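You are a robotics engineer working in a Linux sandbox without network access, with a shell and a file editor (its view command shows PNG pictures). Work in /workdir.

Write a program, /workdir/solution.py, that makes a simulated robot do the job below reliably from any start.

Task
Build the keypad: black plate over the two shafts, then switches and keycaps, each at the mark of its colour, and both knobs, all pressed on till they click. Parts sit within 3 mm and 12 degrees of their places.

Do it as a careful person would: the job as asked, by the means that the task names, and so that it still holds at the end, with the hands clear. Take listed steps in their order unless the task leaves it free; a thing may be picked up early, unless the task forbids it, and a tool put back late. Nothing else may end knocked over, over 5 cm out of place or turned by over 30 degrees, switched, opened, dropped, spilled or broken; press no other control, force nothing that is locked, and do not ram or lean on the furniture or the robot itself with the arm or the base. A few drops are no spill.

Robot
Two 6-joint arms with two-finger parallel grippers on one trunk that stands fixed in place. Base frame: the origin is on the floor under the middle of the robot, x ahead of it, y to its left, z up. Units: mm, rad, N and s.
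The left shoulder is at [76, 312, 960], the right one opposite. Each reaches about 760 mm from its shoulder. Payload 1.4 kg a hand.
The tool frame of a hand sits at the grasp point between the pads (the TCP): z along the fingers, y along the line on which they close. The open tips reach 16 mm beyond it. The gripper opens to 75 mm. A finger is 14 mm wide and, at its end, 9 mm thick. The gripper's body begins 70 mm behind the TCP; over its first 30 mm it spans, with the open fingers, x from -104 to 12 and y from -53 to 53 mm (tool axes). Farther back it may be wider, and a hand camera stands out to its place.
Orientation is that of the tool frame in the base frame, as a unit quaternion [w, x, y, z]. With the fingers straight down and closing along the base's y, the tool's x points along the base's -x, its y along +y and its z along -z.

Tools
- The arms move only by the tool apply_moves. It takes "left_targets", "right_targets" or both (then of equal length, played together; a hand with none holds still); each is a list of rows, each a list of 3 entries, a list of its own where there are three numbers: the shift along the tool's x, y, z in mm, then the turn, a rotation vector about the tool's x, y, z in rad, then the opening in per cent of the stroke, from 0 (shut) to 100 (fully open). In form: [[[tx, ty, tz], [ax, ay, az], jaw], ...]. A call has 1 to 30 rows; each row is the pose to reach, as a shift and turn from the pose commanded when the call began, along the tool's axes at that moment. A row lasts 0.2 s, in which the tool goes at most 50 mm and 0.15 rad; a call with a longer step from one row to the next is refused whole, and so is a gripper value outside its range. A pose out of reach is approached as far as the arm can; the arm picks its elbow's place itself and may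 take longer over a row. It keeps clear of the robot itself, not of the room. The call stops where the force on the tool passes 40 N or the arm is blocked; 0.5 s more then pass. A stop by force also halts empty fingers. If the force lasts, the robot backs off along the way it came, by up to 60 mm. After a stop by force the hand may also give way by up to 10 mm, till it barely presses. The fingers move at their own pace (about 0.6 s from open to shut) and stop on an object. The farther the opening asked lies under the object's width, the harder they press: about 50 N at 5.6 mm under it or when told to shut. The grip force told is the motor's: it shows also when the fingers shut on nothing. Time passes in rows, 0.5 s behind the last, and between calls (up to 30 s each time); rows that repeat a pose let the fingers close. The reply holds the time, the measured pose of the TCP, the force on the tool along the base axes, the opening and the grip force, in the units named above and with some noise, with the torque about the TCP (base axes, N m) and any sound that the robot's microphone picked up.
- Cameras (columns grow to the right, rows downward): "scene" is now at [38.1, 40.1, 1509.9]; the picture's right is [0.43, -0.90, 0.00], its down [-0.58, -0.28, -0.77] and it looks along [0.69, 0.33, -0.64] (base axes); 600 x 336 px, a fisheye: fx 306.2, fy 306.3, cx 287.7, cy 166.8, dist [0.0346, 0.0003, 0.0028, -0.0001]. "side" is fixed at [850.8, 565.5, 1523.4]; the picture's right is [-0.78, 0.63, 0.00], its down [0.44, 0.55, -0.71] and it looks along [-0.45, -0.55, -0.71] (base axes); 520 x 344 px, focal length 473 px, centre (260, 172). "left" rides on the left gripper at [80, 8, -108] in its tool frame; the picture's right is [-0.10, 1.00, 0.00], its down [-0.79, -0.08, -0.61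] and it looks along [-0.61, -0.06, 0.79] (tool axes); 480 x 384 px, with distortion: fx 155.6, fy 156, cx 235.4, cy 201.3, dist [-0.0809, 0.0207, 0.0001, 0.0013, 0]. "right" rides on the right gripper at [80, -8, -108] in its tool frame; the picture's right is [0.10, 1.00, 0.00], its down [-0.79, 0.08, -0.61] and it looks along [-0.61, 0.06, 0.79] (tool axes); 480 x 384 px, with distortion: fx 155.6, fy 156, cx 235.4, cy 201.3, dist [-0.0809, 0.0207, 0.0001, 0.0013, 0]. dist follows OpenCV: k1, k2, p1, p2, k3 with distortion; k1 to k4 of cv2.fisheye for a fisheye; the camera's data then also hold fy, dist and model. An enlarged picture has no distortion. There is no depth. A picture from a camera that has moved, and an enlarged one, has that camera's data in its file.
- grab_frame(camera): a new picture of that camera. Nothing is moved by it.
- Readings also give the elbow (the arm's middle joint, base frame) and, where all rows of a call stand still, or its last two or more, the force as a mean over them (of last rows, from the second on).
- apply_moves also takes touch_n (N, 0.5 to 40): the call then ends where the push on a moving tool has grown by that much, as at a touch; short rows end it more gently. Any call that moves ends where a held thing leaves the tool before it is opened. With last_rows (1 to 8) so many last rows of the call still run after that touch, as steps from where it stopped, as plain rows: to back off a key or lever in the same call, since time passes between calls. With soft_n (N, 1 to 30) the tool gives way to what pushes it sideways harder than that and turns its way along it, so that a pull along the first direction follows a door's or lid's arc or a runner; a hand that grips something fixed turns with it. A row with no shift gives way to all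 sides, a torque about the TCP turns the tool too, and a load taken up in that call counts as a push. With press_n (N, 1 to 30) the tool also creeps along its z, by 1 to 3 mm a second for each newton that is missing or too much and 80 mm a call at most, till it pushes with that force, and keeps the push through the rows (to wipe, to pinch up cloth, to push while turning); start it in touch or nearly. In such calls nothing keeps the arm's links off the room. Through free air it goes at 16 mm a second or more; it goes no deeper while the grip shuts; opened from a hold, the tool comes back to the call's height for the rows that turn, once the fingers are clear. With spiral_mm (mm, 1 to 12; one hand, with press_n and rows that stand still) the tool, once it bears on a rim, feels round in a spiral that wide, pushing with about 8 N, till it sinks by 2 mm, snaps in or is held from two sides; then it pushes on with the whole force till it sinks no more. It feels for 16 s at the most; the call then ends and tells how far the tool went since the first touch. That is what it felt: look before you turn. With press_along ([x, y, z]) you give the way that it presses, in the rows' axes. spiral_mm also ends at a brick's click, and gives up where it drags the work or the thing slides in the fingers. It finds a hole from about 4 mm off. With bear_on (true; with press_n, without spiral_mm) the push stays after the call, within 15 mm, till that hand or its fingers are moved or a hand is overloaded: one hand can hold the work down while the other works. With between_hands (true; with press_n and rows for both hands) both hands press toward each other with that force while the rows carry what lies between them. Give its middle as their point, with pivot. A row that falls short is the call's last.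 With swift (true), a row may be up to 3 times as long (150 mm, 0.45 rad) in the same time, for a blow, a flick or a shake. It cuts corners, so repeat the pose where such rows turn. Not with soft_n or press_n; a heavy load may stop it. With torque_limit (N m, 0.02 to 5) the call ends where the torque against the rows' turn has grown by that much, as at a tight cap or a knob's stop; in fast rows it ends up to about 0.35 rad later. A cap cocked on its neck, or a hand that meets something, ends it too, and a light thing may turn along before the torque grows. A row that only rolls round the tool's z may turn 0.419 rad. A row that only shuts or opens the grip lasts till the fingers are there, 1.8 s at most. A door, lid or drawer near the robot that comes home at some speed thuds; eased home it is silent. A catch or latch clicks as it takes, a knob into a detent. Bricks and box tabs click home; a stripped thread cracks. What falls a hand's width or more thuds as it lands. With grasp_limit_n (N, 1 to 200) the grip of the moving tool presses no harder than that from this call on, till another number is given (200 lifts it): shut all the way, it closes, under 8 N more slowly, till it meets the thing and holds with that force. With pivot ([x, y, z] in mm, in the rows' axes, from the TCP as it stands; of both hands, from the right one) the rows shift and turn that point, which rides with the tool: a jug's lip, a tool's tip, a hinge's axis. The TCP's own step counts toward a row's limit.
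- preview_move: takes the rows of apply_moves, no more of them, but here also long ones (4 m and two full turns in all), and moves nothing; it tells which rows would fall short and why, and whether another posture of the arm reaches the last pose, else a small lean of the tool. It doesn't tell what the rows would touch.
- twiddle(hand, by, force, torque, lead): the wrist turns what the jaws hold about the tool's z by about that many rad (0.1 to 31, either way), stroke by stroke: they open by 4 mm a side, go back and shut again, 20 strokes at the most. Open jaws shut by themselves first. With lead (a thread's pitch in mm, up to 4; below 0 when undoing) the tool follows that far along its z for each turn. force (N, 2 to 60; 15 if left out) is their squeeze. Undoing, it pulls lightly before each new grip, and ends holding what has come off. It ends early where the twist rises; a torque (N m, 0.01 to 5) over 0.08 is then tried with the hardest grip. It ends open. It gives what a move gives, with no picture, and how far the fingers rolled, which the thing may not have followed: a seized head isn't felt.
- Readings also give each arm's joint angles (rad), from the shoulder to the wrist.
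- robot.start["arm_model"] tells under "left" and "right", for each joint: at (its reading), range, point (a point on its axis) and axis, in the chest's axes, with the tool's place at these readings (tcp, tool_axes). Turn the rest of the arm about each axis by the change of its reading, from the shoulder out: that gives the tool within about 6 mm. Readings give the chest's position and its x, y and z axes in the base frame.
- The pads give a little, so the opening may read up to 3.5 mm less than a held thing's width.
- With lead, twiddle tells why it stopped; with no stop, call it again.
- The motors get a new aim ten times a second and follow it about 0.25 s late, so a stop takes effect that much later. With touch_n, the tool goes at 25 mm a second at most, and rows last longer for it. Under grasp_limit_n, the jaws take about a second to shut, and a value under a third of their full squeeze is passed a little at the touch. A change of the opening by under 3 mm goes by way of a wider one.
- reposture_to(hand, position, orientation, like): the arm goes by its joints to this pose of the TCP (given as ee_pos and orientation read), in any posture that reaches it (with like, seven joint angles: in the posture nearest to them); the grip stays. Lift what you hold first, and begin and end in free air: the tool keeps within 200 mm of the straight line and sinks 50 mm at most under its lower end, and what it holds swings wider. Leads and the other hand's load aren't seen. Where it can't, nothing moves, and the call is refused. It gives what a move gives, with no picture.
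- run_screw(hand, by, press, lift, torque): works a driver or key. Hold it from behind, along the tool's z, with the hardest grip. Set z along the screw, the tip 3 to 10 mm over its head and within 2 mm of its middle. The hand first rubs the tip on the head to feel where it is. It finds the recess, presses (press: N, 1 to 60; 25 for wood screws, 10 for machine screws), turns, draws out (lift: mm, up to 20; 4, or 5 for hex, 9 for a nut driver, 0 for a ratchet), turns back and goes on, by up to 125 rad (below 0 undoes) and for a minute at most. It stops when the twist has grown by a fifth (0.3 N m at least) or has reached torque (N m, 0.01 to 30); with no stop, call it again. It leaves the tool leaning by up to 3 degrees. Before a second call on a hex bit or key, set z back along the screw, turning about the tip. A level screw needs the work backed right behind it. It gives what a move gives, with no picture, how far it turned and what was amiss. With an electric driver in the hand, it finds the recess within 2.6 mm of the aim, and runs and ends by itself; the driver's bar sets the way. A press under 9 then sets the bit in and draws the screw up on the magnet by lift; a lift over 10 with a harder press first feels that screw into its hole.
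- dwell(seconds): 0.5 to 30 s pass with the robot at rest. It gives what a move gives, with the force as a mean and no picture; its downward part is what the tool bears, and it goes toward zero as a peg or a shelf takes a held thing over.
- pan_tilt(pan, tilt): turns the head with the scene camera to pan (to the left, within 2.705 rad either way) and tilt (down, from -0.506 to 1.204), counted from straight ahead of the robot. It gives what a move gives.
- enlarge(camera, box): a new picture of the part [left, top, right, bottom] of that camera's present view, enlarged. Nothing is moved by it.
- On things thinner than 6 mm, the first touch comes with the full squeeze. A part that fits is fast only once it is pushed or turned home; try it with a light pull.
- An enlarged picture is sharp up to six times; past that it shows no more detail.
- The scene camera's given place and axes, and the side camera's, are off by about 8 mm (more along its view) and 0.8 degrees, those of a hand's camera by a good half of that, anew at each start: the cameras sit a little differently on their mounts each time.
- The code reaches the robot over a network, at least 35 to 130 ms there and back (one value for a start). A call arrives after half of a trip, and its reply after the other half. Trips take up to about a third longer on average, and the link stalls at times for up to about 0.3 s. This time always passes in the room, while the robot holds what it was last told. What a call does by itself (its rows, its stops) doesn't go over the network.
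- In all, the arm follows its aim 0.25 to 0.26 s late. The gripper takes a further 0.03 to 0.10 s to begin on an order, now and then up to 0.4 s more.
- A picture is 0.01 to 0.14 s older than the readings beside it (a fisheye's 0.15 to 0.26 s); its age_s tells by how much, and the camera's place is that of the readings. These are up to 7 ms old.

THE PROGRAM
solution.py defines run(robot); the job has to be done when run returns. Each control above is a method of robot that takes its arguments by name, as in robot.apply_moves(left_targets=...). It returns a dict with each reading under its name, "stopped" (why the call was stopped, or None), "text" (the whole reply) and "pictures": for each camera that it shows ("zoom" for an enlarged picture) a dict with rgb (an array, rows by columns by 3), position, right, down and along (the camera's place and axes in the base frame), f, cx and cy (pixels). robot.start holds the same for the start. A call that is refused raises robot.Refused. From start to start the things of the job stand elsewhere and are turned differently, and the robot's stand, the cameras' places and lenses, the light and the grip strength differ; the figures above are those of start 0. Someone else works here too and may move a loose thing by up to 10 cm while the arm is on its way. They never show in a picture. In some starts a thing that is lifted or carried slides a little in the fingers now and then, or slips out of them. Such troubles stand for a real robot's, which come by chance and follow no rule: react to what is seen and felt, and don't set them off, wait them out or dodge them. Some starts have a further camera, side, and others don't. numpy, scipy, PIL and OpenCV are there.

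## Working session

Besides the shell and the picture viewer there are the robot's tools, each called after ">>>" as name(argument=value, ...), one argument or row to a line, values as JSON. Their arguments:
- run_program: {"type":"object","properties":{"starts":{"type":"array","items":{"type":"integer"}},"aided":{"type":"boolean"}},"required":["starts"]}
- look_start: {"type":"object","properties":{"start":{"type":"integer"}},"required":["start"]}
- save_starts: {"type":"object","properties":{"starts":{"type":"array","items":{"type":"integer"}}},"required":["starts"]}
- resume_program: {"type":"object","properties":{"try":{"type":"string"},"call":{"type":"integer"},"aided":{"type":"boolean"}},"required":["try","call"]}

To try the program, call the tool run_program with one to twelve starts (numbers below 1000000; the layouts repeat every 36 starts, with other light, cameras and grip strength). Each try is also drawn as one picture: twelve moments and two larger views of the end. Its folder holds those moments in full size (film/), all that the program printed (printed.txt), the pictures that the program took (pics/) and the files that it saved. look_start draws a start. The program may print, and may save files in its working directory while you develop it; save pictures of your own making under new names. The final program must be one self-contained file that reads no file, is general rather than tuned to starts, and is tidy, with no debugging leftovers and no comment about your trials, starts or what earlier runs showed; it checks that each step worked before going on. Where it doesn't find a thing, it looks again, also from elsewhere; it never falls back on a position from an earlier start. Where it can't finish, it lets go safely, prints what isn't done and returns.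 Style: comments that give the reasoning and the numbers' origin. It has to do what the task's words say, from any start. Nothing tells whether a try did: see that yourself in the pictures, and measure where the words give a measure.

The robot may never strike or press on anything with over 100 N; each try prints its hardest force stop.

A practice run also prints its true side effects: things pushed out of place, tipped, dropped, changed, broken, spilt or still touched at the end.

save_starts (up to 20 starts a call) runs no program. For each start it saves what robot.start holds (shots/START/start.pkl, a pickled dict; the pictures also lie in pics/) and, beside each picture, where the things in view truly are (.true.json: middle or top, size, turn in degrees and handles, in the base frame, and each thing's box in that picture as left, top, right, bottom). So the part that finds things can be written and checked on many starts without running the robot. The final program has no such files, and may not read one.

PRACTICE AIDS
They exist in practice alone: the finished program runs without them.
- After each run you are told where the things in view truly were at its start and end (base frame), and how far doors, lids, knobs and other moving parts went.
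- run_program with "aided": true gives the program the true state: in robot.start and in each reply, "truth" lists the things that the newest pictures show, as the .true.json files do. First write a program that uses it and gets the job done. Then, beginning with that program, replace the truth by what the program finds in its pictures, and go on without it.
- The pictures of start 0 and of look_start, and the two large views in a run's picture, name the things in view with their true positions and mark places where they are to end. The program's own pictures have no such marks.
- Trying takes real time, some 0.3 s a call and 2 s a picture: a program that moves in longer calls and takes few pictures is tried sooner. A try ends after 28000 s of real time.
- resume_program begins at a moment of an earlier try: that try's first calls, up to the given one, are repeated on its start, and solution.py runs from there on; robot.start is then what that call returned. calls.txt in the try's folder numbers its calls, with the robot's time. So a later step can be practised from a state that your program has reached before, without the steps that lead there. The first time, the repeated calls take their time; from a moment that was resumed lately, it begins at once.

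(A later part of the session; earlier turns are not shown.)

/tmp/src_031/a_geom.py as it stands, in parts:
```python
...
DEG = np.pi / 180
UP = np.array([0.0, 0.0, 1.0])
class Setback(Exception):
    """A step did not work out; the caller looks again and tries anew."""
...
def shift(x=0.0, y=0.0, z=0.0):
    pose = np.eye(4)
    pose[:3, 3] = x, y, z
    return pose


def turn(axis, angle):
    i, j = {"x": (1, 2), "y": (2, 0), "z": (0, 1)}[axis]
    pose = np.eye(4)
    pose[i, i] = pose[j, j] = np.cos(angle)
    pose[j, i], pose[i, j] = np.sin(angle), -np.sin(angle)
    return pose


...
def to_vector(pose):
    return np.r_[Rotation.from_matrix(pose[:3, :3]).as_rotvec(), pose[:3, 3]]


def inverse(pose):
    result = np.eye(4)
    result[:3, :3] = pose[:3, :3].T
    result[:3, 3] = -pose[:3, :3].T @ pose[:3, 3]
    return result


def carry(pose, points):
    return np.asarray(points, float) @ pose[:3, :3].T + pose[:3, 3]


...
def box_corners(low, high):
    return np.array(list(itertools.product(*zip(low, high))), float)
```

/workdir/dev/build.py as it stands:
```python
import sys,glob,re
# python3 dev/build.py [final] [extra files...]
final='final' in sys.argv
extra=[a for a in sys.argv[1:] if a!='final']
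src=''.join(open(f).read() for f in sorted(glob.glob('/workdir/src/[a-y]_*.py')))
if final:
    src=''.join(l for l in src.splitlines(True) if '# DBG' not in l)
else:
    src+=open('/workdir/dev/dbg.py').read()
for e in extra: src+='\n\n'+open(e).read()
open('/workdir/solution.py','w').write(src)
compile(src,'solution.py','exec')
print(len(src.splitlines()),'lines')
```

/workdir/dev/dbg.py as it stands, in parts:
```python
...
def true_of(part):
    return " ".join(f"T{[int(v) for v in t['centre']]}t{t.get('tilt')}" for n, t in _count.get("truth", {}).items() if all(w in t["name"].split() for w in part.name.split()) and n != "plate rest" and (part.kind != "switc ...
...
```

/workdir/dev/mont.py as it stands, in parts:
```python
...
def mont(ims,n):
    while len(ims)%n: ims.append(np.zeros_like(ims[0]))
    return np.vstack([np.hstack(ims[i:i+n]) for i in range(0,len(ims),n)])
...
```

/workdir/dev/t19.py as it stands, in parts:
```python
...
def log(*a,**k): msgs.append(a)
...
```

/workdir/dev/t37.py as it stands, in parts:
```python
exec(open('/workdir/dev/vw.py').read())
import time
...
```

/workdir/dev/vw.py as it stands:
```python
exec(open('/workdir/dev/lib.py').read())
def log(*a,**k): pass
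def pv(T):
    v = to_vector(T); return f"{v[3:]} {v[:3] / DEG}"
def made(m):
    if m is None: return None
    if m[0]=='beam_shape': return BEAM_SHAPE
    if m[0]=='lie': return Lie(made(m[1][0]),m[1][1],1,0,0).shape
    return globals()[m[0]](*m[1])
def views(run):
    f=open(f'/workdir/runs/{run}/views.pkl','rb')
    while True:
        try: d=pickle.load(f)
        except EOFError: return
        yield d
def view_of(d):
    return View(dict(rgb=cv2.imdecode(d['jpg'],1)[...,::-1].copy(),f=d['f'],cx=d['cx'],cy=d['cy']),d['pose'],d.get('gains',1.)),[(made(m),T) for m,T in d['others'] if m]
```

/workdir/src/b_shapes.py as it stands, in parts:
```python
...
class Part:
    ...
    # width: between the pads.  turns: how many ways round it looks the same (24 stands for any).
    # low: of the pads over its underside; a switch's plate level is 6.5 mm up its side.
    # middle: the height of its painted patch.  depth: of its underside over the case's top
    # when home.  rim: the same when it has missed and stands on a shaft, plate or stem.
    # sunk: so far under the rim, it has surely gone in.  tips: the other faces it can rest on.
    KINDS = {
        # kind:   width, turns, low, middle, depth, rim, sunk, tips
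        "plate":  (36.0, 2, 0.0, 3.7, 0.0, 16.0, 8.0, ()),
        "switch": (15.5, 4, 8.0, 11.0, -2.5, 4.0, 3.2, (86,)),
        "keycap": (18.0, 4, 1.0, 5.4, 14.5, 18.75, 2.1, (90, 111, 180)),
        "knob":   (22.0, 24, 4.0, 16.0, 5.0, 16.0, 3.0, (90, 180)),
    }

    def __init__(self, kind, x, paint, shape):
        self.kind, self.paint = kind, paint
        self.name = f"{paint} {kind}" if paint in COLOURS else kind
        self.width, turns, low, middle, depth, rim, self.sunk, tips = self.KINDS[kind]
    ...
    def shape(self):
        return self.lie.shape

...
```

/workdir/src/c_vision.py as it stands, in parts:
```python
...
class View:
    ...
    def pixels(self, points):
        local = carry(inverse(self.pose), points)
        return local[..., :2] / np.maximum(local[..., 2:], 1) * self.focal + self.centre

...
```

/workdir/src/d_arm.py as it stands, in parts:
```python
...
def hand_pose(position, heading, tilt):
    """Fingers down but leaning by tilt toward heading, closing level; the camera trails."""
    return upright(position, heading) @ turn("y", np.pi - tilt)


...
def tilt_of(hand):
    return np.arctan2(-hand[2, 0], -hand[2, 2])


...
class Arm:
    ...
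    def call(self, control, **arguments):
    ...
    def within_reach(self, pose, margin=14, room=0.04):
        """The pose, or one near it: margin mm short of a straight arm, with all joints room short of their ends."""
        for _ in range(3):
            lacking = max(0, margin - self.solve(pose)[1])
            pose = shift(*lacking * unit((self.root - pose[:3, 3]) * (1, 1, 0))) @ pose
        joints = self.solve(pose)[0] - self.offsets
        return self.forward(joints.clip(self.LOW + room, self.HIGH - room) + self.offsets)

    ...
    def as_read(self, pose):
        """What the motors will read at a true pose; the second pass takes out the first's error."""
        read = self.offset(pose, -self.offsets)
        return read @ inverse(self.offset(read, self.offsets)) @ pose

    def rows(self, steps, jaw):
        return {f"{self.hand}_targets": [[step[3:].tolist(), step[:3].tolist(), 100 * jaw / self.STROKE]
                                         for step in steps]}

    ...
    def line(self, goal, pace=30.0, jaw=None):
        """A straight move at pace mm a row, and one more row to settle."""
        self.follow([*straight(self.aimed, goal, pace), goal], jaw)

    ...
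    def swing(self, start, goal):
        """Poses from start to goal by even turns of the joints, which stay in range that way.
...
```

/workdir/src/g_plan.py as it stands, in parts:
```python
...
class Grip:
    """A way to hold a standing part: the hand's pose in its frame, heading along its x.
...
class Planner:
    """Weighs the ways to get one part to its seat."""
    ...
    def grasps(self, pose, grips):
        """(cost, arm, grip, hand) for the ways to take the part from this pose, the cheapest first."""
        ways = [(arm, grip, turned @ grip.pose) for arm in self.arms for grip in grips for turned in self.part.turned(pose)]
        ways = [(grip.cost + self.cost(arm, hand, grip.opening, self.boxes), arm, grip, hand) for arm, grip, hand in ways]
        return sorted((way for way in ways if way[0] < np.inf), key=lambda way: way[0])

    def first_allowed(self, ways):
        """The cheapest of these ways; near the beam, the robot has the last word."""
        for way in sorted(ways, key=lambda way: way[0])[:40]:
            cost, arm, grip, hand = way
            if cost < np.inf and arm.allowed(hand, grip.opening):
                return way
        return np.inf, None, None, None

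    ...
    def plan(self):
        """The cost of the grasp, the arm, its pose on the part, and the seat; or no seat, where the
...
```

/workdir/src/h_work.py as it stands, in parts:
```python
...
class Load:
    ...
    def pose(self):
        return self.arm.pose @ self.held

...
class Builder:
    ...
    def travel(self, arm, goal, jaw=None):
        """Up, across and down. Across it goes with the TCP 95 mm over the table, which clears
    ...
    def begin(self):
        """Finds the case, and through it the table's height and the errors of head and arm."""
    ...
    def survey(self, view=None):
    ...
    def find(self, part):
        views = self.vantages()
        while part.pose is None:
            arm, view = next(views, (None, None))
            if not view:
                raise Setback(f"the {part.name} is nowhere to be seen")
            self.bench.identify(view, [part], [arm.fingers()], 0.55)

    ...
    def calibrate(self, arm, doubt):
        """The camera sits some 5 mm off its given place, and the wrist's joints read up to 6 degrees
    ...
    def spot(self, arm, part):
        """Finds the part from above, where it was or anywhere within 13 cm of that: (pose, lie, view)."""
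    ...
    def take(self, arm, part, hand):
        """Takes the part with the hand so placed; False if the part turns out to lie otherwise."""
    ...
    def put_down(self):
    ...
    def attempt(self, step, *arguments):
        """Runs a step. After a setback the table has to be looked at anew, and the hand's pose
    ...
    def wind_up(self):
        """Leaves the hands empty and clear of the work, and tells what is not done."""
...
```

View /workdir/dev/a.png

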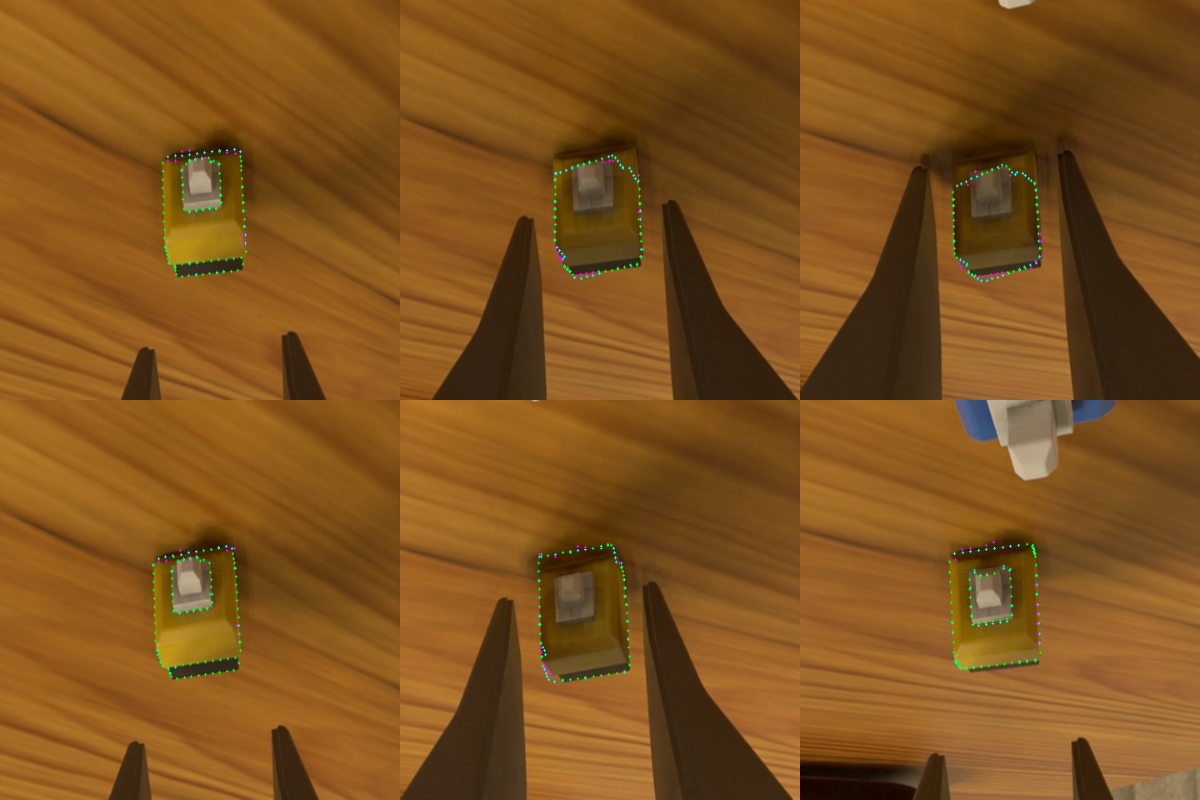

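```bash
cd /workdir && sed -i 's/3.2, (86,))/3.2, (88,))/' src/b_shapes.py && cat > dev/x11.py <<'E'
import os,re
START=int(re.findall(r'start(\d+)', os.getcwd())[0])
def topple(b, part):
    "lay the part over by 82 degrees, onward from how it lies"
    for _ in range(4):
        pl=Planner(b.bench,b.arms,part,[])
        grips=[Grip(part,-30*DEG,skew=np.pi if part.lie.angle else 0),Grip(part,52*DEG)]
        cost,arm,grip,hand=pl.first_allowed(pl.grasps(part.pose,grips))
        log('topple',part.name,cost,part.lie.angle/DEG)
        if cost>12: raise Setback('no topple')
        if not arm.calibrated: b.calibrate(arm,5)
        elif b.take(arm,part,hand): break
    else: raise Setback('no topple')
    load=b.load; t=tilt_of(arm.pose)
    points=np.vstack([carry(load.held,part.shape.corners),box_corners((-7,0,0),(7,0,16))])
    held=turn('y',(52*DEG if t<0 else -30*DEG)-t)@load.held; local=carry(inverse(held),points)
    load.held=held@shift(*local[:-8,:2].mean(0),local[:,2].min()); part.lie=part.lies[0]; load.right=lambda:None
    b.put_down(); part.upset=True
def peek(b,part):
    arm=[a for a in b.busy][0]
    b.travel(arm,hand_pose(part.pose[:3,3]+90*UP,np.arctan2(*(part.pose[:3,3]-arm.root)[1::-1]),15*DEG),40)
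    part.pose,part.lie,_=b.spot(arm,part)
def set_right(b,part):
    if b.stale or part.pose is None: b.survey()
    b.find(part)
    for _ in range(6):
        if not part.lie.angle:
            peek(b,part)
            if not part.lie.angle: log('UPRIGHT',part.name,true_of(part)); return
        cost,arm,hand,seat=Planner(b.bench,b.arms,part,b.failures).plan()
        if not arm.calibrated: b.calibrate(arm,5)
        elif b.take(arm,part,hand): b.put_down()
def drop(b,part,frac):
    for _ in range(4):
        cost,arm,hand,seat=Planner(b.bench,b.arms,part,b.failures).plan()
        if not arm.calibrated: b.calibrate(arm,5)
        elif b.take(arm,part,hand): break
    up=shift(z=b.bench.level+95-arm.pose[2,3])@arm.pose; arm.line(up,20)
    goal=arm.within_reach(shift(*(b.bench.case-up)[:2,3])@up)
    poses=arm.swing(arm.pose,goal); k=int(frac*len(poses)); o=arm.read
    arm.call(arm.robot.apply_moves,**{arm.hand+'_targets':[arm.rows([to_vector(inverse(o)@arm.as_read(p))],0 if i<k else part.width+12)[arm.hand+'_targets'][0] for i,p in enumerate(poses[:30])]})
    arm.grip(part.width+12); b.load=None; part.upset=True; b.stale=True; log('DROPPED',part.name)
def run(robot):
    b=Builder(robot); b.begin(); P=b.bench.parts
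    if START%36==13:
        b.bench.parts[3].__dict__  
        for part in (P[0],P[3]):
            for k in range(4):
                if not part.home and not b.attempt(b.fit,part,np.inf): part.upset=True; b.attempt(b.recover)
    elif START in (61,):
        for k in range(5):
            if not P[0].home and not b.attempt(b.fit,P[0],np.inf): P[0].upset=True; b.attempt(b.recover)
    elif START%2==0:
        near=lambda ps:sorted(ps,key=lambda p:min(np.hypot(*(p.pose[:3,3]-a.root)[:2]) for a in b.arms))
        sw,ca,kn=near(P[1:5]),near(P[5:9]),near(P[9:])
        for part,n in ((sw[0],1),(ca[0],1),(ca[1],2),(kn[0],1)):
            for k in range(n):
                if b.attempt(topple,b,part): b.attempt(peek,b,part)
                b.attempt(b.recover)
            b.stale=True
            for k in range(3):
                if b.attempt(set_right,b,part): break
                b.attempt(b.recover)
    else:
        for part,frac in zip((P[1],P[2],P[5],P[6],P[9],P[10],P[0]),(.3,.5,.3,.5,.3,.5,.45)):
            if b.stale: b.survey()
            if part.pose is not None: b.attempt(drop,b,part,frac); b.attempt(b.recover)
        b.survey()
        for part in P:
            if part.upset and part.kind!='plate':
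                for k in range(2):
                    if b.attempt(set_right,b,part): break
                    b.attempt(b.recover)
        for k in range(4):
            if not P[0].home and not b.attempt(b.fit,P[0],np.inf): b.attempt(b.recover)
    b.wind_up()
E
python3 dev/build.py dev/x11.py; python3 dev/t19.py 13 19 0 24 2>&1 | tail
```

```text
2089 lines
13  pl:L15[lean0 -2 0.0] sw:L15| sw:L15 sw:L-30(8)>L15 sw:L15 ke:L15 ke:L15 ke:L-20(4) ke:L15 kn:L15 kn:L15 10s
19  pl:R22[lean0 -3 0.0] sw:L33|(3) sw:L54s15(4)>R28 sw:L28| sw:L28| ke:R28(3) ke:R28 ke:R22 ke:R15 kn:R33S14(5) kn:R15 20s
 0  pl:L0[lean-10 -0 0.0] sw:L22| sw:L22| sw:L28| sw:L28| ke:L28|(3) ke:L28|(6) ke:R15>L28|(6) ke:L33|(8) kn:R38>L22 kn:L28S16(3) 44s
24  pl:L28[lean10 -4 0.0](3) sw:L28| sw:L28| sw:L33|(4) sw:L38|(7) ke:L28|(3) ke:L28|(8) ke:R15>L33|(9) ke:R33S15|(10) kn:R28>L28 kn:R38(6) 47s
```

>>> run_program(
  starts=[164,166,165,169,157,61],
  aided=true,
)

```text
start 164: the program crashed; ended at 436 s after 228 calls; force stops 0; side effects: none; picture: runs/032_start164/film.png
truly, at the start (base frame, mm): keypad case middle [523.0, 50.0, 778.0], turned -90.0 degrees; black switch plate middle [373.0, 53.0, 774.0], turned -95.0 degrees; red key switch middle [597.0, 187.0, 771.0], turned -82.0 degrees; yellow key switch middle [452.0, 256.0, 771.0], turned 24.0 degrees; green key switch middle [411.0, 205.0, 771.0], turned -27.0 degrees; blue key switch middle [499.0, 216.0, 771.0], turned 8.0 degrees; red keycap middle [453.0, 53.0, 765.0], turned -29.0 degrees; yellow keycap middle [447.0, -48.0, 765.0], turned 135.0 degrees; green keycap middle [372.0, -119.0, 765.0], turned -91.0 degrees; blue keycap middle [402.0, -167.0, 765.0], turned 51.0 degrees; silver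 knob middle [530.0, -88.0, 768.0], turned 72.0 degrees; silver knob middle [585.0, -169.0, 768.0], turned -158.0 degrees; plate rest middle [373.0, 53.0, 766.0], turned -95.0 degrees; green stylus middle [585.0, -650.0, 830.0], turned -90.0 degrees; folded glasses middle [628.0, 70.0, 781.0], turned -86.0 degrees; round holder middle [585.0, -650.0, 780.0], turned -90.0 degrees
truly, at the end (base frame, mm): keypad case middle [523.0, 50.0, 778.0], turned -90.0 degrees; black switch plate middle [371.0, 54.0, 774.0], turned -93.0 degrees; red key switch middle [597.0, 187.0, 771.0], turned -82.0 degrees; yellow key switch middle [447.0, 268.0, 771.0], turned 13.0 degrees; green key switch middle [404.0, 212.0, 768.0], turned -178.0 degrees; blue key switch middle [499.0, 216.0, 771.0], turned 8.0 degrees; red keycap middle [453.0, 53.0, 765.0], turned -29.0 degrees; yellow keycap middle [447.0, -48.0, 765.0], turned 135.0 degrees; green keycap middle [441.0, 132.0, 765.0], turned 160.0 degrees; blue keycap middle [469.0, 219.0, 765.0], turned -100.0 degrees; silver knob middle [530.0, -88.0, 768.0], turned 72.0 degrees; silver knob middle [585.0, -169.0, 768.0], turned -158.0 degrees
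Setback: the green switch is not where it was seen.
Traceback (most recent call last):
  File "solution.py", line 2075, in run
    if b.attempt(set_right,b,part): break
       ~~~~~~~~~^^^^^^^^^^^^^^^^^^
  File "solution.py", line 1906, in attempt
    step(*arguments)
    ~~~~^^^^^^^^^^^^
  File "solution.py", line 2041, in set_right
    peek(b,part)
    ~~~~^^^^^^^^
  File "solution.py", line 2033, in peek
    arm=[a for a in b.busy][0]
        ~~~~~~~~~~~~~~~~~~~^^^
IndexError: list index out of range

start 166: the program crashed; ended at 202 s after 118 calls; force stops 0; side effects: none; picture: runs/032_start166/film.png
truly, at the start (base frame, mm): keypad case middle [519.0, 65.0, 778.0], turned -99.0 degrees; black switch plate middle [398.0, 64.0, 774.0], turned -113.0 degrees; red key switch middle [479.0, 222.0, 771.0], turned -135.0 degrees; yellow key switch middle [562.0, 192.0, 771.0], turned 75.0 degrees; green key switch middle [420.0, 196.0, 771.0], turned -96.0 degrees; blue key switch middle [520.0, 245.0, 771.0], turned -73.0 degrees; red keycap middle [370.0, -135.0, 765.0], turned 128.0 degrees; yellow keycap middle [386.0, -56.0, 765.0], turned -61.0 degrees; green keycap middle [483.0, -148.0, 765.0], turned -101.0 degrees; blue keycap middle [442.0, -202.0, 765.0], turned -128.0 degrees; silver knob middle [593.0, -89.0, 768.0], turned 128.0 degrees; silver knob middle [530.0, -200.0, 768.0], turned 155.0 degrees; plate rest middle [398.0, 64.0, 766.0], turned -113.0 degrees; folded glasses middle [628.0, 70.0, 781.0], turned -86.0 degrees; glasses case middle [680.0, 250.0, 780.0], turned -80.0 degrees
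truly, at the end (base frame, mm): keypad case middle [519.0, 65.0, 778.0], turned -99.0 degrees; black switch plate middle [406.0, 64.0, 774.0], turned -114.0 degrees; red key switch middle [479.0, 222.0, 771.0], turned -135.0 degrees; yellow key switch middle [562.0, 192.0, 771.0], turned 75.0 degrees; green key switch middle [432.0, 212.0, 771.0], turned -104.0 degrees; blue key switch middle [521.0, 243.0, 771.0], turned -71.0 degrees; red keycap middle [474.0, 191.0, 765.0], turned 75.0 degrees; yellow keycap middle [386.0, -56.0, 765.0], turned -61.0 degrees; green keycap middle [483.0, -148.0, 765.0], turned -101.0 degrees; blue keycap middle [442.0, -202.0, 765.0], turned -128.0 degrees; silver knob middle [593.0, -89.0, 768.0], turned 128.0 degrees; silver knob middle [530.0, -200.0, 768.0], turned 155.0 degrees
Traceback (most recent call last):
  File "solution.py", line 2075, in run
    if b.attempt(set_right,b,part): break
       ~~~~~~~~~^^^^^^^^^^^^^^^^^^
  File "solution.py", line 1906, in attempt
    step(*arguments)
    ~~~~^^^^^^^^^^^^
  File "solution.py", line 2041, in set_right
    peek(b,part)
    ~~~~^^^^^^^^
  File "solution.py", line 2033, in peek
    arm=[a for a in b.busy][0]
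        ~~~~~~~~~~~~~~~~~~~^^^
IndexError: list index out of range

start 165: the program crashed; ended at 453 s after 233 calls; force stops 0; side effects: none; picture: runs/032_start165/film.png
truly, at the start (base frame, mm): keypad case middle [473.0, 10.0, 778.0], turned -137.0 degrees; black switch plate middle [373.0, 119.0, 774.0], turned -128.0 degrees; red key switch middle [473.0, 124.0, 771.0], turned 25.0 degrees; yellow key switch middle [485.0, 183.0, 771.0], turned 146.0 degrees; green key switch middle [538.0, 188.0, 771.0], turned -92.0 degrees; blue key switch middle [450.0, 228.0, 771.0], turned -125.0 degrees; red keycap middle [232.0, -13.0, 765.0], turned 13.0 degrees; yellow keycap middle [317.0, -71.0, 765.0], turned 130.0 degrees; green keycap middle [276.0, -148.0, 765.0], turned -24.0 degrees; blue keycap middle [260.0, -229.0, 765.0], turned 168.0 degrees; silver knob middle [393.0, -149.0, 768.0], turned 86.0 degrees; silver knob middle [342.0, -225.0, 768.0], turned -146.0 degrees; folded glasses middle [529.0, -76.0, 781.0], turned -131.0 degrees; power bank middle [520.0, -208.0, 772.0], turned -135.0 degrees; plate rest middle [373.0, 119.0, 766.0], turned -128.0 degrees; charging cord middle [465.0, -345.0, 762.0]
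truly, at the end (base frame, mm): keypad case middle [473.0, 10.0, 778.0], turned -137.0 degrees; black switch plate middle [412.0, 88.0, 762.0], turned -124.0 degrees; red key switch middle [479.0, 111.0, 771.0], turned 26.0 degrees; yellow key switch middle [505.0, 108.0, 768.0], turned -104.0 degrees; green key switch middle [538.0, 188.0, 771.0], turned -92.0 degrees; blue key switch middle [450.0, 228.0, 771.0], turned -125.0 degrees; red keycap middle [239.0, -77.0, 765.0], turned 16.0 degrees; yellow keycap middle [321.0, -106.0, 765.0], turned 165.0 degrees; green keycap middle [276.0, -148.0, 765.0], turned -24.0 degrees; blue keycap middle [260.0, -229.0, 765.0], turned 168.0 degrees; silver knob middle [393.0, -149.0, 768.0], turned 86.0 degrees; silver knob middle [453.0, -103.0, 771.0], turned 141.0 degrees; green stylus middle [-10.0, -555.0, 830.0], turned -135.0 degrees; round holder middle [-10.0, -555.0, 780.0], turned -135.0 degrees; trackpad middle [198.0, -771.0, 768.0], slid to -0.0 (shut 0.0, open 1.0); fn key middle [309.0, -734.0, 771.0], slid to -0.0 (shut 0.0, open 1.0)
truly, parts that move: trackpad slides from 0 (shut) to 1 (open) mm: -0 at the start, -0 to -0 on the way, -0 at the end; left ctrl key slides from 0 (shut) to 1 (open) mm: -0 at the start, -0 to -0 on the way, -0 at the end; fn key slides from 0 (shut) to 1 (open) mm: -0 at the start, -0 to -0 on the way, -0 at the end
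Traceback (most recent call last):
  File "solution.py", line 2085, in run
    if b.attempt(set_right,b,part): break
       ~~~~~~~~~^^^^^^^^^^^^^^^^^^
  File "solution.py", line 1906, in attempt
    step(*arguments)
    ~~~~^^^^^^^^^^^^
  File "solution.py", line 2041, in set_right
    peek(b,part)
    ~~~~^^^^^^^^
  File "solution.py", line 2033, in peek
    arm=[a for a in b.busy][0]
        ~~~~~~~~~~~~~~~~~~~^^^
IndexError: list index out of range

start 169: the program crashed; ended at 425 s after 228 calls; force stops 0; side effects: none; picture: runs/032_start169/film.png
truly, at the start (base frame, mm): keypad case middle [527.0, 52.0, 778.0], turned -79.0 degrees; black switch plate middle [407.0, 93.0, 774.0], turned -93.0 degrees; red key switch middle [565.0, 256.0, 771.0], turned -106.0 degrees; yellow key switch middle [475.0, 193.0, 771.0], turned 69.0 degrees; green key switch middle [351.0, 86.0, 771.0], turned 52.0 degrees; blue key switch middle [468.0, 243.0, 771.0], turned -121.0 degrees; red keycap middle [375.0, -101.0, 765.0], turned -111.0 degrees; yellow keycap middle [416.0, -38.0, 765.0], turned -63.0 degrees; green keycap middle [442.0, -160.0, 765.0], turned -76.0 degrees; blue keycap middle [601.0, -184.0, 765.0], turned -167.0 degrees; silver knob middle [645.0, -40.0, 768.0], turned -150.0 degrees; silver knob middle [593.0, -104.0, 768.0], turned 69.0 degrees; plate rest middle [407.0, 93.0, 766.0], turned -93.0 degrees; folded glasses middle [628.0, 70.0, 781.0], turned -86.0 degrees
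truly, at the end (base frame, mm): keypad case middle [527.0, 52.0, 778.0], turned -79.0 degrees; black switch plate middle [457.0, 71.0, 762.0], turned -82.0 degrees; red key switch middle [568.0, 218.0, 771.0], turned -106.0 degrees; yellow key switch middle [496.0, 137.0, 791.0], turned 69.0 degrees; green key switch middle [351.0, 86.0, 771.0], turned 52.0 degrees; blue key switch middle [468.0, 243.0, 771.0], turned -121.0 degrees; red keycap middle [455.0, -45.0, 765.0], turned -110.0 degrees; yellow keycap middle [432.0, -12.0, 765.0], turned -65.0 degrees; green keycap middle [442.0, -160.0, 765.0], turned -76.0 degrees; blue keycap middle [601.0, -184.0, 765.0], turned -167.0 degrees; silver knob middle [587.0, -30.0, 768.0], turned 22.0 degrees; silver knob middle [576.0, -104.0, 768.0], turned 72.0 degrees
Traceback (most recent call last):
  File "solution.py", line 2085, in run
    if b.attempt(set_right,b,part): break
       ~~~~~~~~~^^^^^^^^^^^^^^^^^^
  File "solution.py", line 1906, in attempt
    step(*arguments)
    ~~~~^^^^^^^^^^^^
  File "solution.py", line 2041, in set_right
    peek(b,part)
    ~~~~^^^^^^^^
  File "solution.py", line 2033, in peek
    arm=[a for a in b.busy][0]
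        ~~~~~~~~~~~~~~~~~~~^^^
IndexError: list index out of range

start 157: the program ran to its end; ended at 204 s after 148 calls; force stops 0; side effects: none; picture: runs/032_start157/film.png
truly, at the start (base frame, mm): keypad case middle [335.0, 414.0, 778.0], turned -82.0 degrees; black switch plate middle [219.0, 406.0, 774.0], turned -87.0 degrees; red key switch middle [222.0, 575.0, 771.0], turned -94.0 degrees; yellow key switch middle [198.0, 628.0, 771.0], turned -19.0 degrees; green key switch middle [156.0, 441.0, 771.0], turned -54.0 degrees; blue key switch middle [209.0, 537.0, 771.0], turned -151.0 degrees; red keycap middle [287.0, 159.0, 765.0], turned 31.0 degrees; yellow keycap middle [284.0, 233.0, 765.0], turned 160.0 degrees; green keycap middle [196.0, 243.0, 765.0], turned -11.0 degrees; blue keycap middle [342.0, 201.0, 765.0], turned 165.0 degrees; silver knob middle [384.0, 260.0, 768.0], turned 25.0 degrees; silver knob middle [245.0, 113.0, 768.0], turned 18.0 degrees; plate rest middle [219.0, 406.0, 766.0], turned -87.0 degrees; folded glasses middle [428.0, 420.0, 781.0], turned -86.0 degrees; power bank middle [515.0, 320.0, 772.0], turned -90.0 degrees; green stylus middle [385.0, -300.0, 830.0], turned -90.0 degrees
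truly, at the end (base frame, mm): keypad case middle [335.0, 414.0, 778.0], turned -82.0 degrees; black switch plate middle [342.0, 415.0, 782.0], turned 98.0 degrees; red key switch middle [222.0, 575.0, 771.0], turned -94.0 degrees; yellow key switch middle [198.0, 628.0, 771.0], turned -19.0 degrees; green key switch middle [344.0, 401.0, 788.0], turned 98.0 degrees; blue key switch middle [210.0, 537.0, 771.0], turned -151.0 degrees; red keycap middle [287.0, 159.0, 765.0], turned 31.0 degrees; yellow keycap middle [284.0, 233.0, 765.0], turned 160.0 degrees; green keycap middle [196.0, 243.0, 765.0], turned -11.0 degrees; blue keycap middle [342.0, 201.0, 765.0], turned 165.0 degrees; silver knob middle [384.0, 260.0, 768.0], turned 25.0 degrees; silver knob middle [245.0, 113.0, 768.0], turned 18.0 degrees; plate rest middle [216.0, 406.0, 766.0], turned -88.0 degrees; folded glasses middle [428.0, 420.0, 781.0], turned -86.0 degrees; green stylus middle [385.0, -300.0, 830.0], turned -90.0 degrees; glasses case middle [480.0, 600.0, 780.0], turned -80.0 degrees
Not done: red switch, yellow switch, blue switch, red keycap, yellow keycap, green keycap, blue keycap, knob, knob.

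start 61: the program ran to its end; ended at 124 s after 83 calls; force stops 0; side effects: none; picture: runs/032_start61/film.png
truly, at the start (base frame, mm): keypad case middle [527.0, 52.0, 778.0], turned -79.0 degrees; black switch plate middle [407.0, 93.0, 774.0], turned -93.0 degrees; red key switch middle [565.0, 256.0, 771.0], turned -106.0 degrees; yellow key switch middle [475.0, 193.0, 771.0], turned 69.0 degrees; green key switch middle [351.0, 86.0, 771.0], turned 52.0 degrees; blue key switch middle [468.0, 243.0, 771.0], turned -121.0 degrees; red keycap middle [375.0, -101.0, 765.0], turned -111.0 degrees; yellow keycap middle [416.0, -38.0, 765.0], turned -63.0 degrees; green keycap middle [442.0, -160.0, 765.0], turned -76.0 degrees; blue keycap middle [601.0, -184.0, 765.0], turned -167.0 degrees; silver knob middle [645.0, -40.0, 768.0], turned -150.0 degrees; silver knob middle [593.0, -104.0, 768.0], turned 69.0 degrees; plate rest middle [407.0, 93.0, 766.0], turned -93.0 degrees; folded glasses middle [628.0, 70.0, 781.0], turned -86.0 degrees; glasses case middle [680.0, 250.0, 780.0], turned -80.0 degrees
truly, at the end (base frame, mm): keypad case middle [527.0, 52.0, 778.0], turned -79.0 degrees; black switch plate middle [533.0, 53.0, 782.0], turned -79.0 degrees; red key switch middle [565.0, 256.0, 771.0], turned -106.0 degrees; yellow key switch middle [475.0, 193.0, 771.0], turned 69.0 degrees; green key switch middle [351.0, 86.0, 771.0], turned 52.0 degrees; blue key switch middle [468.0, 243.0, 771.0], turned -121.0 degrees; red keycap middle [375.0, -101.0, 765.0], turned -111.0 degrees; yellow keycap middle [416.0, -38.0, 765.0], turned -63.0 degrees; green keycap middle [442.0, -160.0, 765.0], turned -76.0 degrees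; blue keycap middle [601.0, -184.0, 765.0], turned -167.0 degrees; silver knob middle [645.0, -40.0, 768.0], turned -150.0 degrees; silver knob middle [593.0, -104.0, 768.0], turned 69.0 degrees
Not done: red switch, yellow switch, green switch, blue switch, red keycap, yellow keycap, green keycap, blue keycap, knob, knob.
```

```bash
cd /workdir; for s in 164 166; do echo == $s; grep -E "SETBACK|^plan|spot|^topple|UPRIGHT|DROPPED|felt" runs/032_start$s/log.txt | cut -c1-220; done; for s in 165 169; do echo == $s; tac runs/032_start$s/log.txt | grep -m12 -E "^found|^map" | cut -c1-200; grep -E "SETBACK|^plan r|UPRIGHT" runs/032_start$s/log.txt; done; grep -E "SETBACK|^plan|spot" runs/032_start61/log.txt runs/032_start157/log.txt | cut -d: -f2- | cut -c1-200
```

```text
== 164
topple green switch 2.61 0.0
spot green switch [408.22 202.96 760.34] [ 0.2   0.07 62.61] off [-5.49 -0.19  0.16] [1.0] 0.0 9  T[411, 205, 771]t0
spot green switch [408.64 197.58 755.74] [ 0.16  0.3  90.51] off [ 3.37 -1.66 -2.49] [0.75] 88.0 15  T[407, 200, 768]t90
plan righting green switch 88.0 left 46.0 1.96
spot green switch [406.96 191.18 754.58] [  0.61  -0.2  -85.56] off [-3.2  -7.48 -3.49] [0.76] 88.0 17  T[407, 200, 768]t90
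plan righting green switch 88.0 right 46.0 1.96
plan righting green switch 88.0 right 46.0 1.96
not spotted green switch [] 27  T[407, 200, 768]t90
not spotted green switch [] 28  T[407, 200, 768]t90
SETBACK the green switch is not where it was seen
plan righting green switch 88.0 left 46.0 1.96
spot green switch [406.79 191.63 755.01] [  0.8   -0.16 -85.31] off [-3.36 -7.04 -3.07] [0.77] 88.0 30  T[407, 200, 768]t90
plan righting green switch 88.0 left -20.0 2.21
spot green switch [407.13 198.68 760.52] [-0.5  -0.83 89.59] off [0.34 7.05 5.51] [0.66] 88.0 31  T[407, 200, 768]t90
plan righting green switch 88.0 left 46.0 1.96
spot green switch [407.43 192.29 753.99] [  0.7   -0.19 -84.56] off [ 0.3  -6.39 -6.53] [0.7] 88.0 32  T[407, 200, 768]t90
plan righting green switch 88.0 left -20.0 2.21
spot green switch [406.92 198.27 758.91] [-0.42  0.53 88.83] off [-0.51  5.98  4.92] [0.69] 88.0 33  T[407, 200, 768]t90
plan righting green switch 88.0 left 46.0 1.96
spot green switch [406.92 191.92 754.18] [  0.65  -0.15 -85.58] off [ 0.   -6.35 -4.73] [0.75] 88.0 34  T[407, 200, 768]t90
plan righting green switch 88.0 left -20.0 2.21
spot green switch [407.02 198.53 760.68] [-0.4  -1.01 89.29] off [0.1  6.62 6.51] [0.67] 88.0 35  T[407, 200, 768]t90
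topple green keycap 2.37 0.0
spot green keycap [ 376.14 -124.19  763.6 ] [ -1.34   0.98 178.94] off [ 0.42 -2.36  4.64] [0.86] 0.0 36  T[372, -119, 765]t0
  felt 765.88 seen 763.6 bench 760.6
spot green keycap [444.12 130.33 758.56] [ -0.76   1.62 158.1 ] off [ -2.11 -18.71  -7.84] [0.65] 0.0 37  T[441, 132, 765]t180
plan righting green keycap 111.0 left 38.0 2.36
not spotted green keycap [(0.45, '[415.16 194.69 755.87] [  0.11   0.16 169.81]', 0.0)] 39  T[441, 132, 765]t180
spot green keycap [410.1  196.02 759.84] [  0.17  -0.02 168.79] off [-2.1  -2.22 -1.66] [0.65] 0.0 40  T[441, 132, 765]t180
not spotted green keycap [(0.41, '[402.27 199.04 770.57] [-0.33 -0.19 92.81]', 90.0)] 41  T[441, 132, 765]t180
spot green keycap [409.43 197.05 759.94] [  -0.04   -0.18 -139.11] off [-0.67  1.04  0.1 ] [0.69] 0.0 42  T[441, 132, 765]t180
UPRIGHT green keycap T[441, 132, 765]t180
topple blue keycap 2.37 0.0
spot blue keycap [ 407.82 -174.45  763.07] [ -1.14   0.64 141.44] off [  9.33 -10.64   3.73] [0.94] 0.0 43  T[402, -167, 765]t0
  felt 766.16 seen 763.07 bench 760.6
spot blue keycap [456.55 222.87 754.58] [   0.93    0.82 -111.72] off [ 4.26  2.27 -9.22] [0.66] 90.0 44  T[453, 222, 769]t90
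topple blue keycap 11.6 90.0
spot blue keycap [450.67 220.46 758.86] [   0.21    0.23 -114.96] off [-5.88 -2.42  4.28] [0.9] 90.0 45  T[453, 222, 769]t90
  felt 767.27 seen 758.86 bench 760.6
spot blue keycap [470.17 218.85 760.01] [ -1.15   0.11 169.46] off [ 7.91 -0.82  0.78] [0.7] 0.0 48  T[469, 219, 765]t180
== 166
topple green switch 2.37 0.0
spot green switch [418.36 195.05 759.38] [ 0.13 -0.05 85.12] off [-4.29  0.34  0.1 ] [0.84] 0.0 10  T[420, 196, 771]t0
spot green switch [434.28 212.85 757.06] [   0.59    0.75 -103.69] off [  4.36   3.94 -11.74] [0.83] 88.0 15  T[432, 213, 768]t90
plan righting green switch 88.0 left 42.0 2.03
spot green switch [430.84 214.83 760.14] [   0.34    0.81 -102.61] off [-4.96  1.73  2.59] [0.89] 88.0 17  T[432, 213, 768]t90
spot green switch [431.91 210.01 759.07] [  0.67  -0.12 166.75] off [2.99 3.83 1.75] [0.93] 0.0 20  T[432, 212, 771]t0
UPRIGHT green switch T[432, 212, 771]t0
topple red keycap 2.37 0.0
spot red keycap [ 376.99 -143.68  761.84] [ -0.92   0.99 128.02] off [-0.62 -6.37  4.53] [0.9] 0.0 21  T[370, -135, 765]t0
  felt 763.3 seen 761.84 bench 760.25
spot red keycap [476.02 189.05 760.2 ] [ -1.01  -0.39 164.59] off [ 7.25 13.58 -5.53] [0.72] 0.0 22  T[474, 191, 765]t180
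== 165
map 51
found knob [457.18 -99.85 761.62] [-0.09  0.16 49.83] 0.47 90.0
found yellow keycap [ 326.31 -101.66  760.36] [ -0.64   0.36 161.36] 0.74 0.0
found yellow switch [511.08 110.87 758.66] [ 0.08 -0.08 75.03] 0.75 88.0
found plate [417.02  91.72 761.03] [-0.25  0.79 55.15] 0.86 0.0
found red keycap [243.8  -71.7  759.52] [-0.41 -0.29 15.12] 0.87 0.0
found green keycap [ 279.36 -142.7   762.68] [ -0.06   0.63 153.73] 0.88 0.0
found blue keycap [ 263.4  -225.11  760.57] [ -0.45   0.69 167.13] 0.88 0.0
found red switch [484.88 114.53 760.5 ] [-0.35  0.27 24.1 ] 0.93 0.0
found green switch [543.77 190.58 759.98] [  0.09  -0.12 179.76] 0.94 0.0
found blue switch [456.42 230.56 760.69] [-0.06  0.11 52.81] 0.95 0.0
found knob [ 396.78 -145.01  761.8 ] [-0.09  0.13 89.93] 1.0 0.0
plan red switch left 22.0 0.3 seat 0.15 [-42.    0.   -2.5] [ 0.  0. 90.] -3.08 0.0
plan red switch left 15.0 0.03 seat 0.02 [-42.    0.   -2.5] [ 0.  0. 90.] -2.05 0.0
plan red keycap left 15.0 0.09 seat 0.08 [-42.    0.   14.5] [ 0.  0. 90.] -2.05 0.0
plan red keycap left -10.0 2.26 seat 1.55 [-42.    0.   14.5] [0. 0. 0.] 1.33 0.0
plan red keycap left -20.0 6.05 seat 2.26 [-42.    0.   14.5] [0. 0. 0.] 2.78 0.0
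== 169
map 54
found knob [648.07  77.83 763.05] [  0.19  -0.05 161.21] 0.31 90.0
found yellow keycap [433.29 -12.76 761.25] [-0.47 -0.54 24.96] 0.68 0.0
found red keycap [459.29 -45.27 760.52] [ -0.34  -0.62 161.  ] 0.71 0.0
found plate [457.21  70.63 763.73] [-1.17  0.04 98.  ] 0.83 0.0
found red switch [569.65 217.99 761.88] [ -0.21   0.18 -15.89] 0.85 0.0
found yellow switch [495.17 136.42 784.4 ] [  0.07   0.22 159.27] 0.89 0.0
found blue switch [468.35 242.1  761.73] [-0.1  -0.08 58.23] 0.94 0.0
found green switch [351.76  85.09 760.67] [-0.17  0.21 51.57] 0.99 0.0
found green keycap [ 443.11 -161.05  762.39] [-0.28 -0.27 13.38] 1.0 0.0
found knob [ 577.22 -104.85  762.44] [ 0.02  0.01 -0.84] 1.0 0.0
found blue keycap [ 603.4  -184.79  762.36] [-0.4  -0.47 11.38] 1.0 0.0
plan red switch left 22.0 0.3 seat 0.15 [-42.    0.   -2.5] [ 0.  0. 90.] -3.08 0.0
plan red keycap left 22.0 0.3 seat 0.15 [-42.    0.   14.5] [ 0.  0. 90.] -3.08 0.0
plan relay knob right 28.0 0.38 direct 9.14
plan relay knob right 28.0 0.38 direct 9.74
plan relay knob right 42.0 1.35 direct 7.35
plan plate left 28.0 1.43 seat 1.05 [0. 0. 0.] [0. 0. 0.] -3.98 0.0
spot plate [408.83  94.44 774.51] [ 0.28 -0.2  87.53] off [ 0.95  1.05 -2.2 ] [0.94, 0.94] 0.0 9  T[407, 93, 774]t0
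plan press plate left 22.0 333.14
plan plate left 15.0 2.03 seat 0.01 [0. 0. 0.] [0. 0. 0.] 77.95 2.0
spot plate [219.2  406.72 773.24] [-0.2   0.15 93.12] off [-1.55 -0.43  5.33] [0.74, 0.95] 0.0 12  T[219, 406, 774]t0
plan press plate left 8.0 22.42
plan relay green switch left -30.0 14.44 direct 29.94
spot green switch [154.17 439.5  762.01] [  0.7   -0.11 126.38] off [1.09 0.32 0.71] [1.0] 0.0 26  T[156, 441, 771]t0
plan green switch left 15.0 0.03 seat 0.01 [14.   0.  -2.5] [0. 0. 0.] -2.05 0.0
spot green switch [270.47 540.55 759.49] [ 0.09  0.62 25.92] off [  7.61  -5.18 -10.04] [0.82] 0.0 30  T[270, 538, 771]t0
plan green switch left 15.0 0.03 seat 0.01 [14.   0.  -2.5] [0. 0. 0.] -2.05 0.0
spot green switch [270.15 539.8  760.88] [ 0.27  0.29 26.16] off [-0.32 -0.76  1.39] [0.94] 0.0 31  T[270, 538, 771]t0
```

```bash
cd /workdir && cat > dev/crop.py <<'E'
exec(open('/workdir/dev/vw.py').read())
import sys
ims=[]
for a in sys.argv[2:]:
    run,ns=a.split(':'); ns=list(map(int,ns.split(',')))
    for d in views(run):
        if d['n'] in ns:
            v,o=view_of(d); c=carry(d['guess'],(0,0,8)); r=int(22*v.focal/np.linalg.norm(c-v.eye)); u=v.pixels(c).astype(int)
            im=np.pad(v.rgb.clip(0,255).astype(np.uint8)[...,::-1],((r,r),(r,r),(0,0)))[u[1]:u[1]+2*r,u[0]:u[0]+2*r]
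            im=cv2.resize((255*(im/255)**.75).astype(np.uint8),(260,260),interpolation=cv2.INTER_CUBIC); cv2.putText(im,str(d['n']),(2,14),0,.5,(255,255,255),1); ims.append(im)
mont(ims,int(sys.argv[1]))
E
python3 dev/crop.py 4 032_start164:15,17,31,33,37,44,45,48 032_start166:15,17,22,21; python3 - <<'E'
import cv2,numpy as np
a=cv2.imread('/workdir/dev/a.png')
o=[]
for r,n in (('032_start165',51),('032_start169',54)):
    im=cv2.imread(f'/workdir/runs/{r}/fit_0{n}.jpg'); o.append(im[230:630,680:1200])
cv2.imwrite('/workdir/dev/a.png',np.vstack([a,np.hstack(o)]))
E
```

```text
(no output)
```

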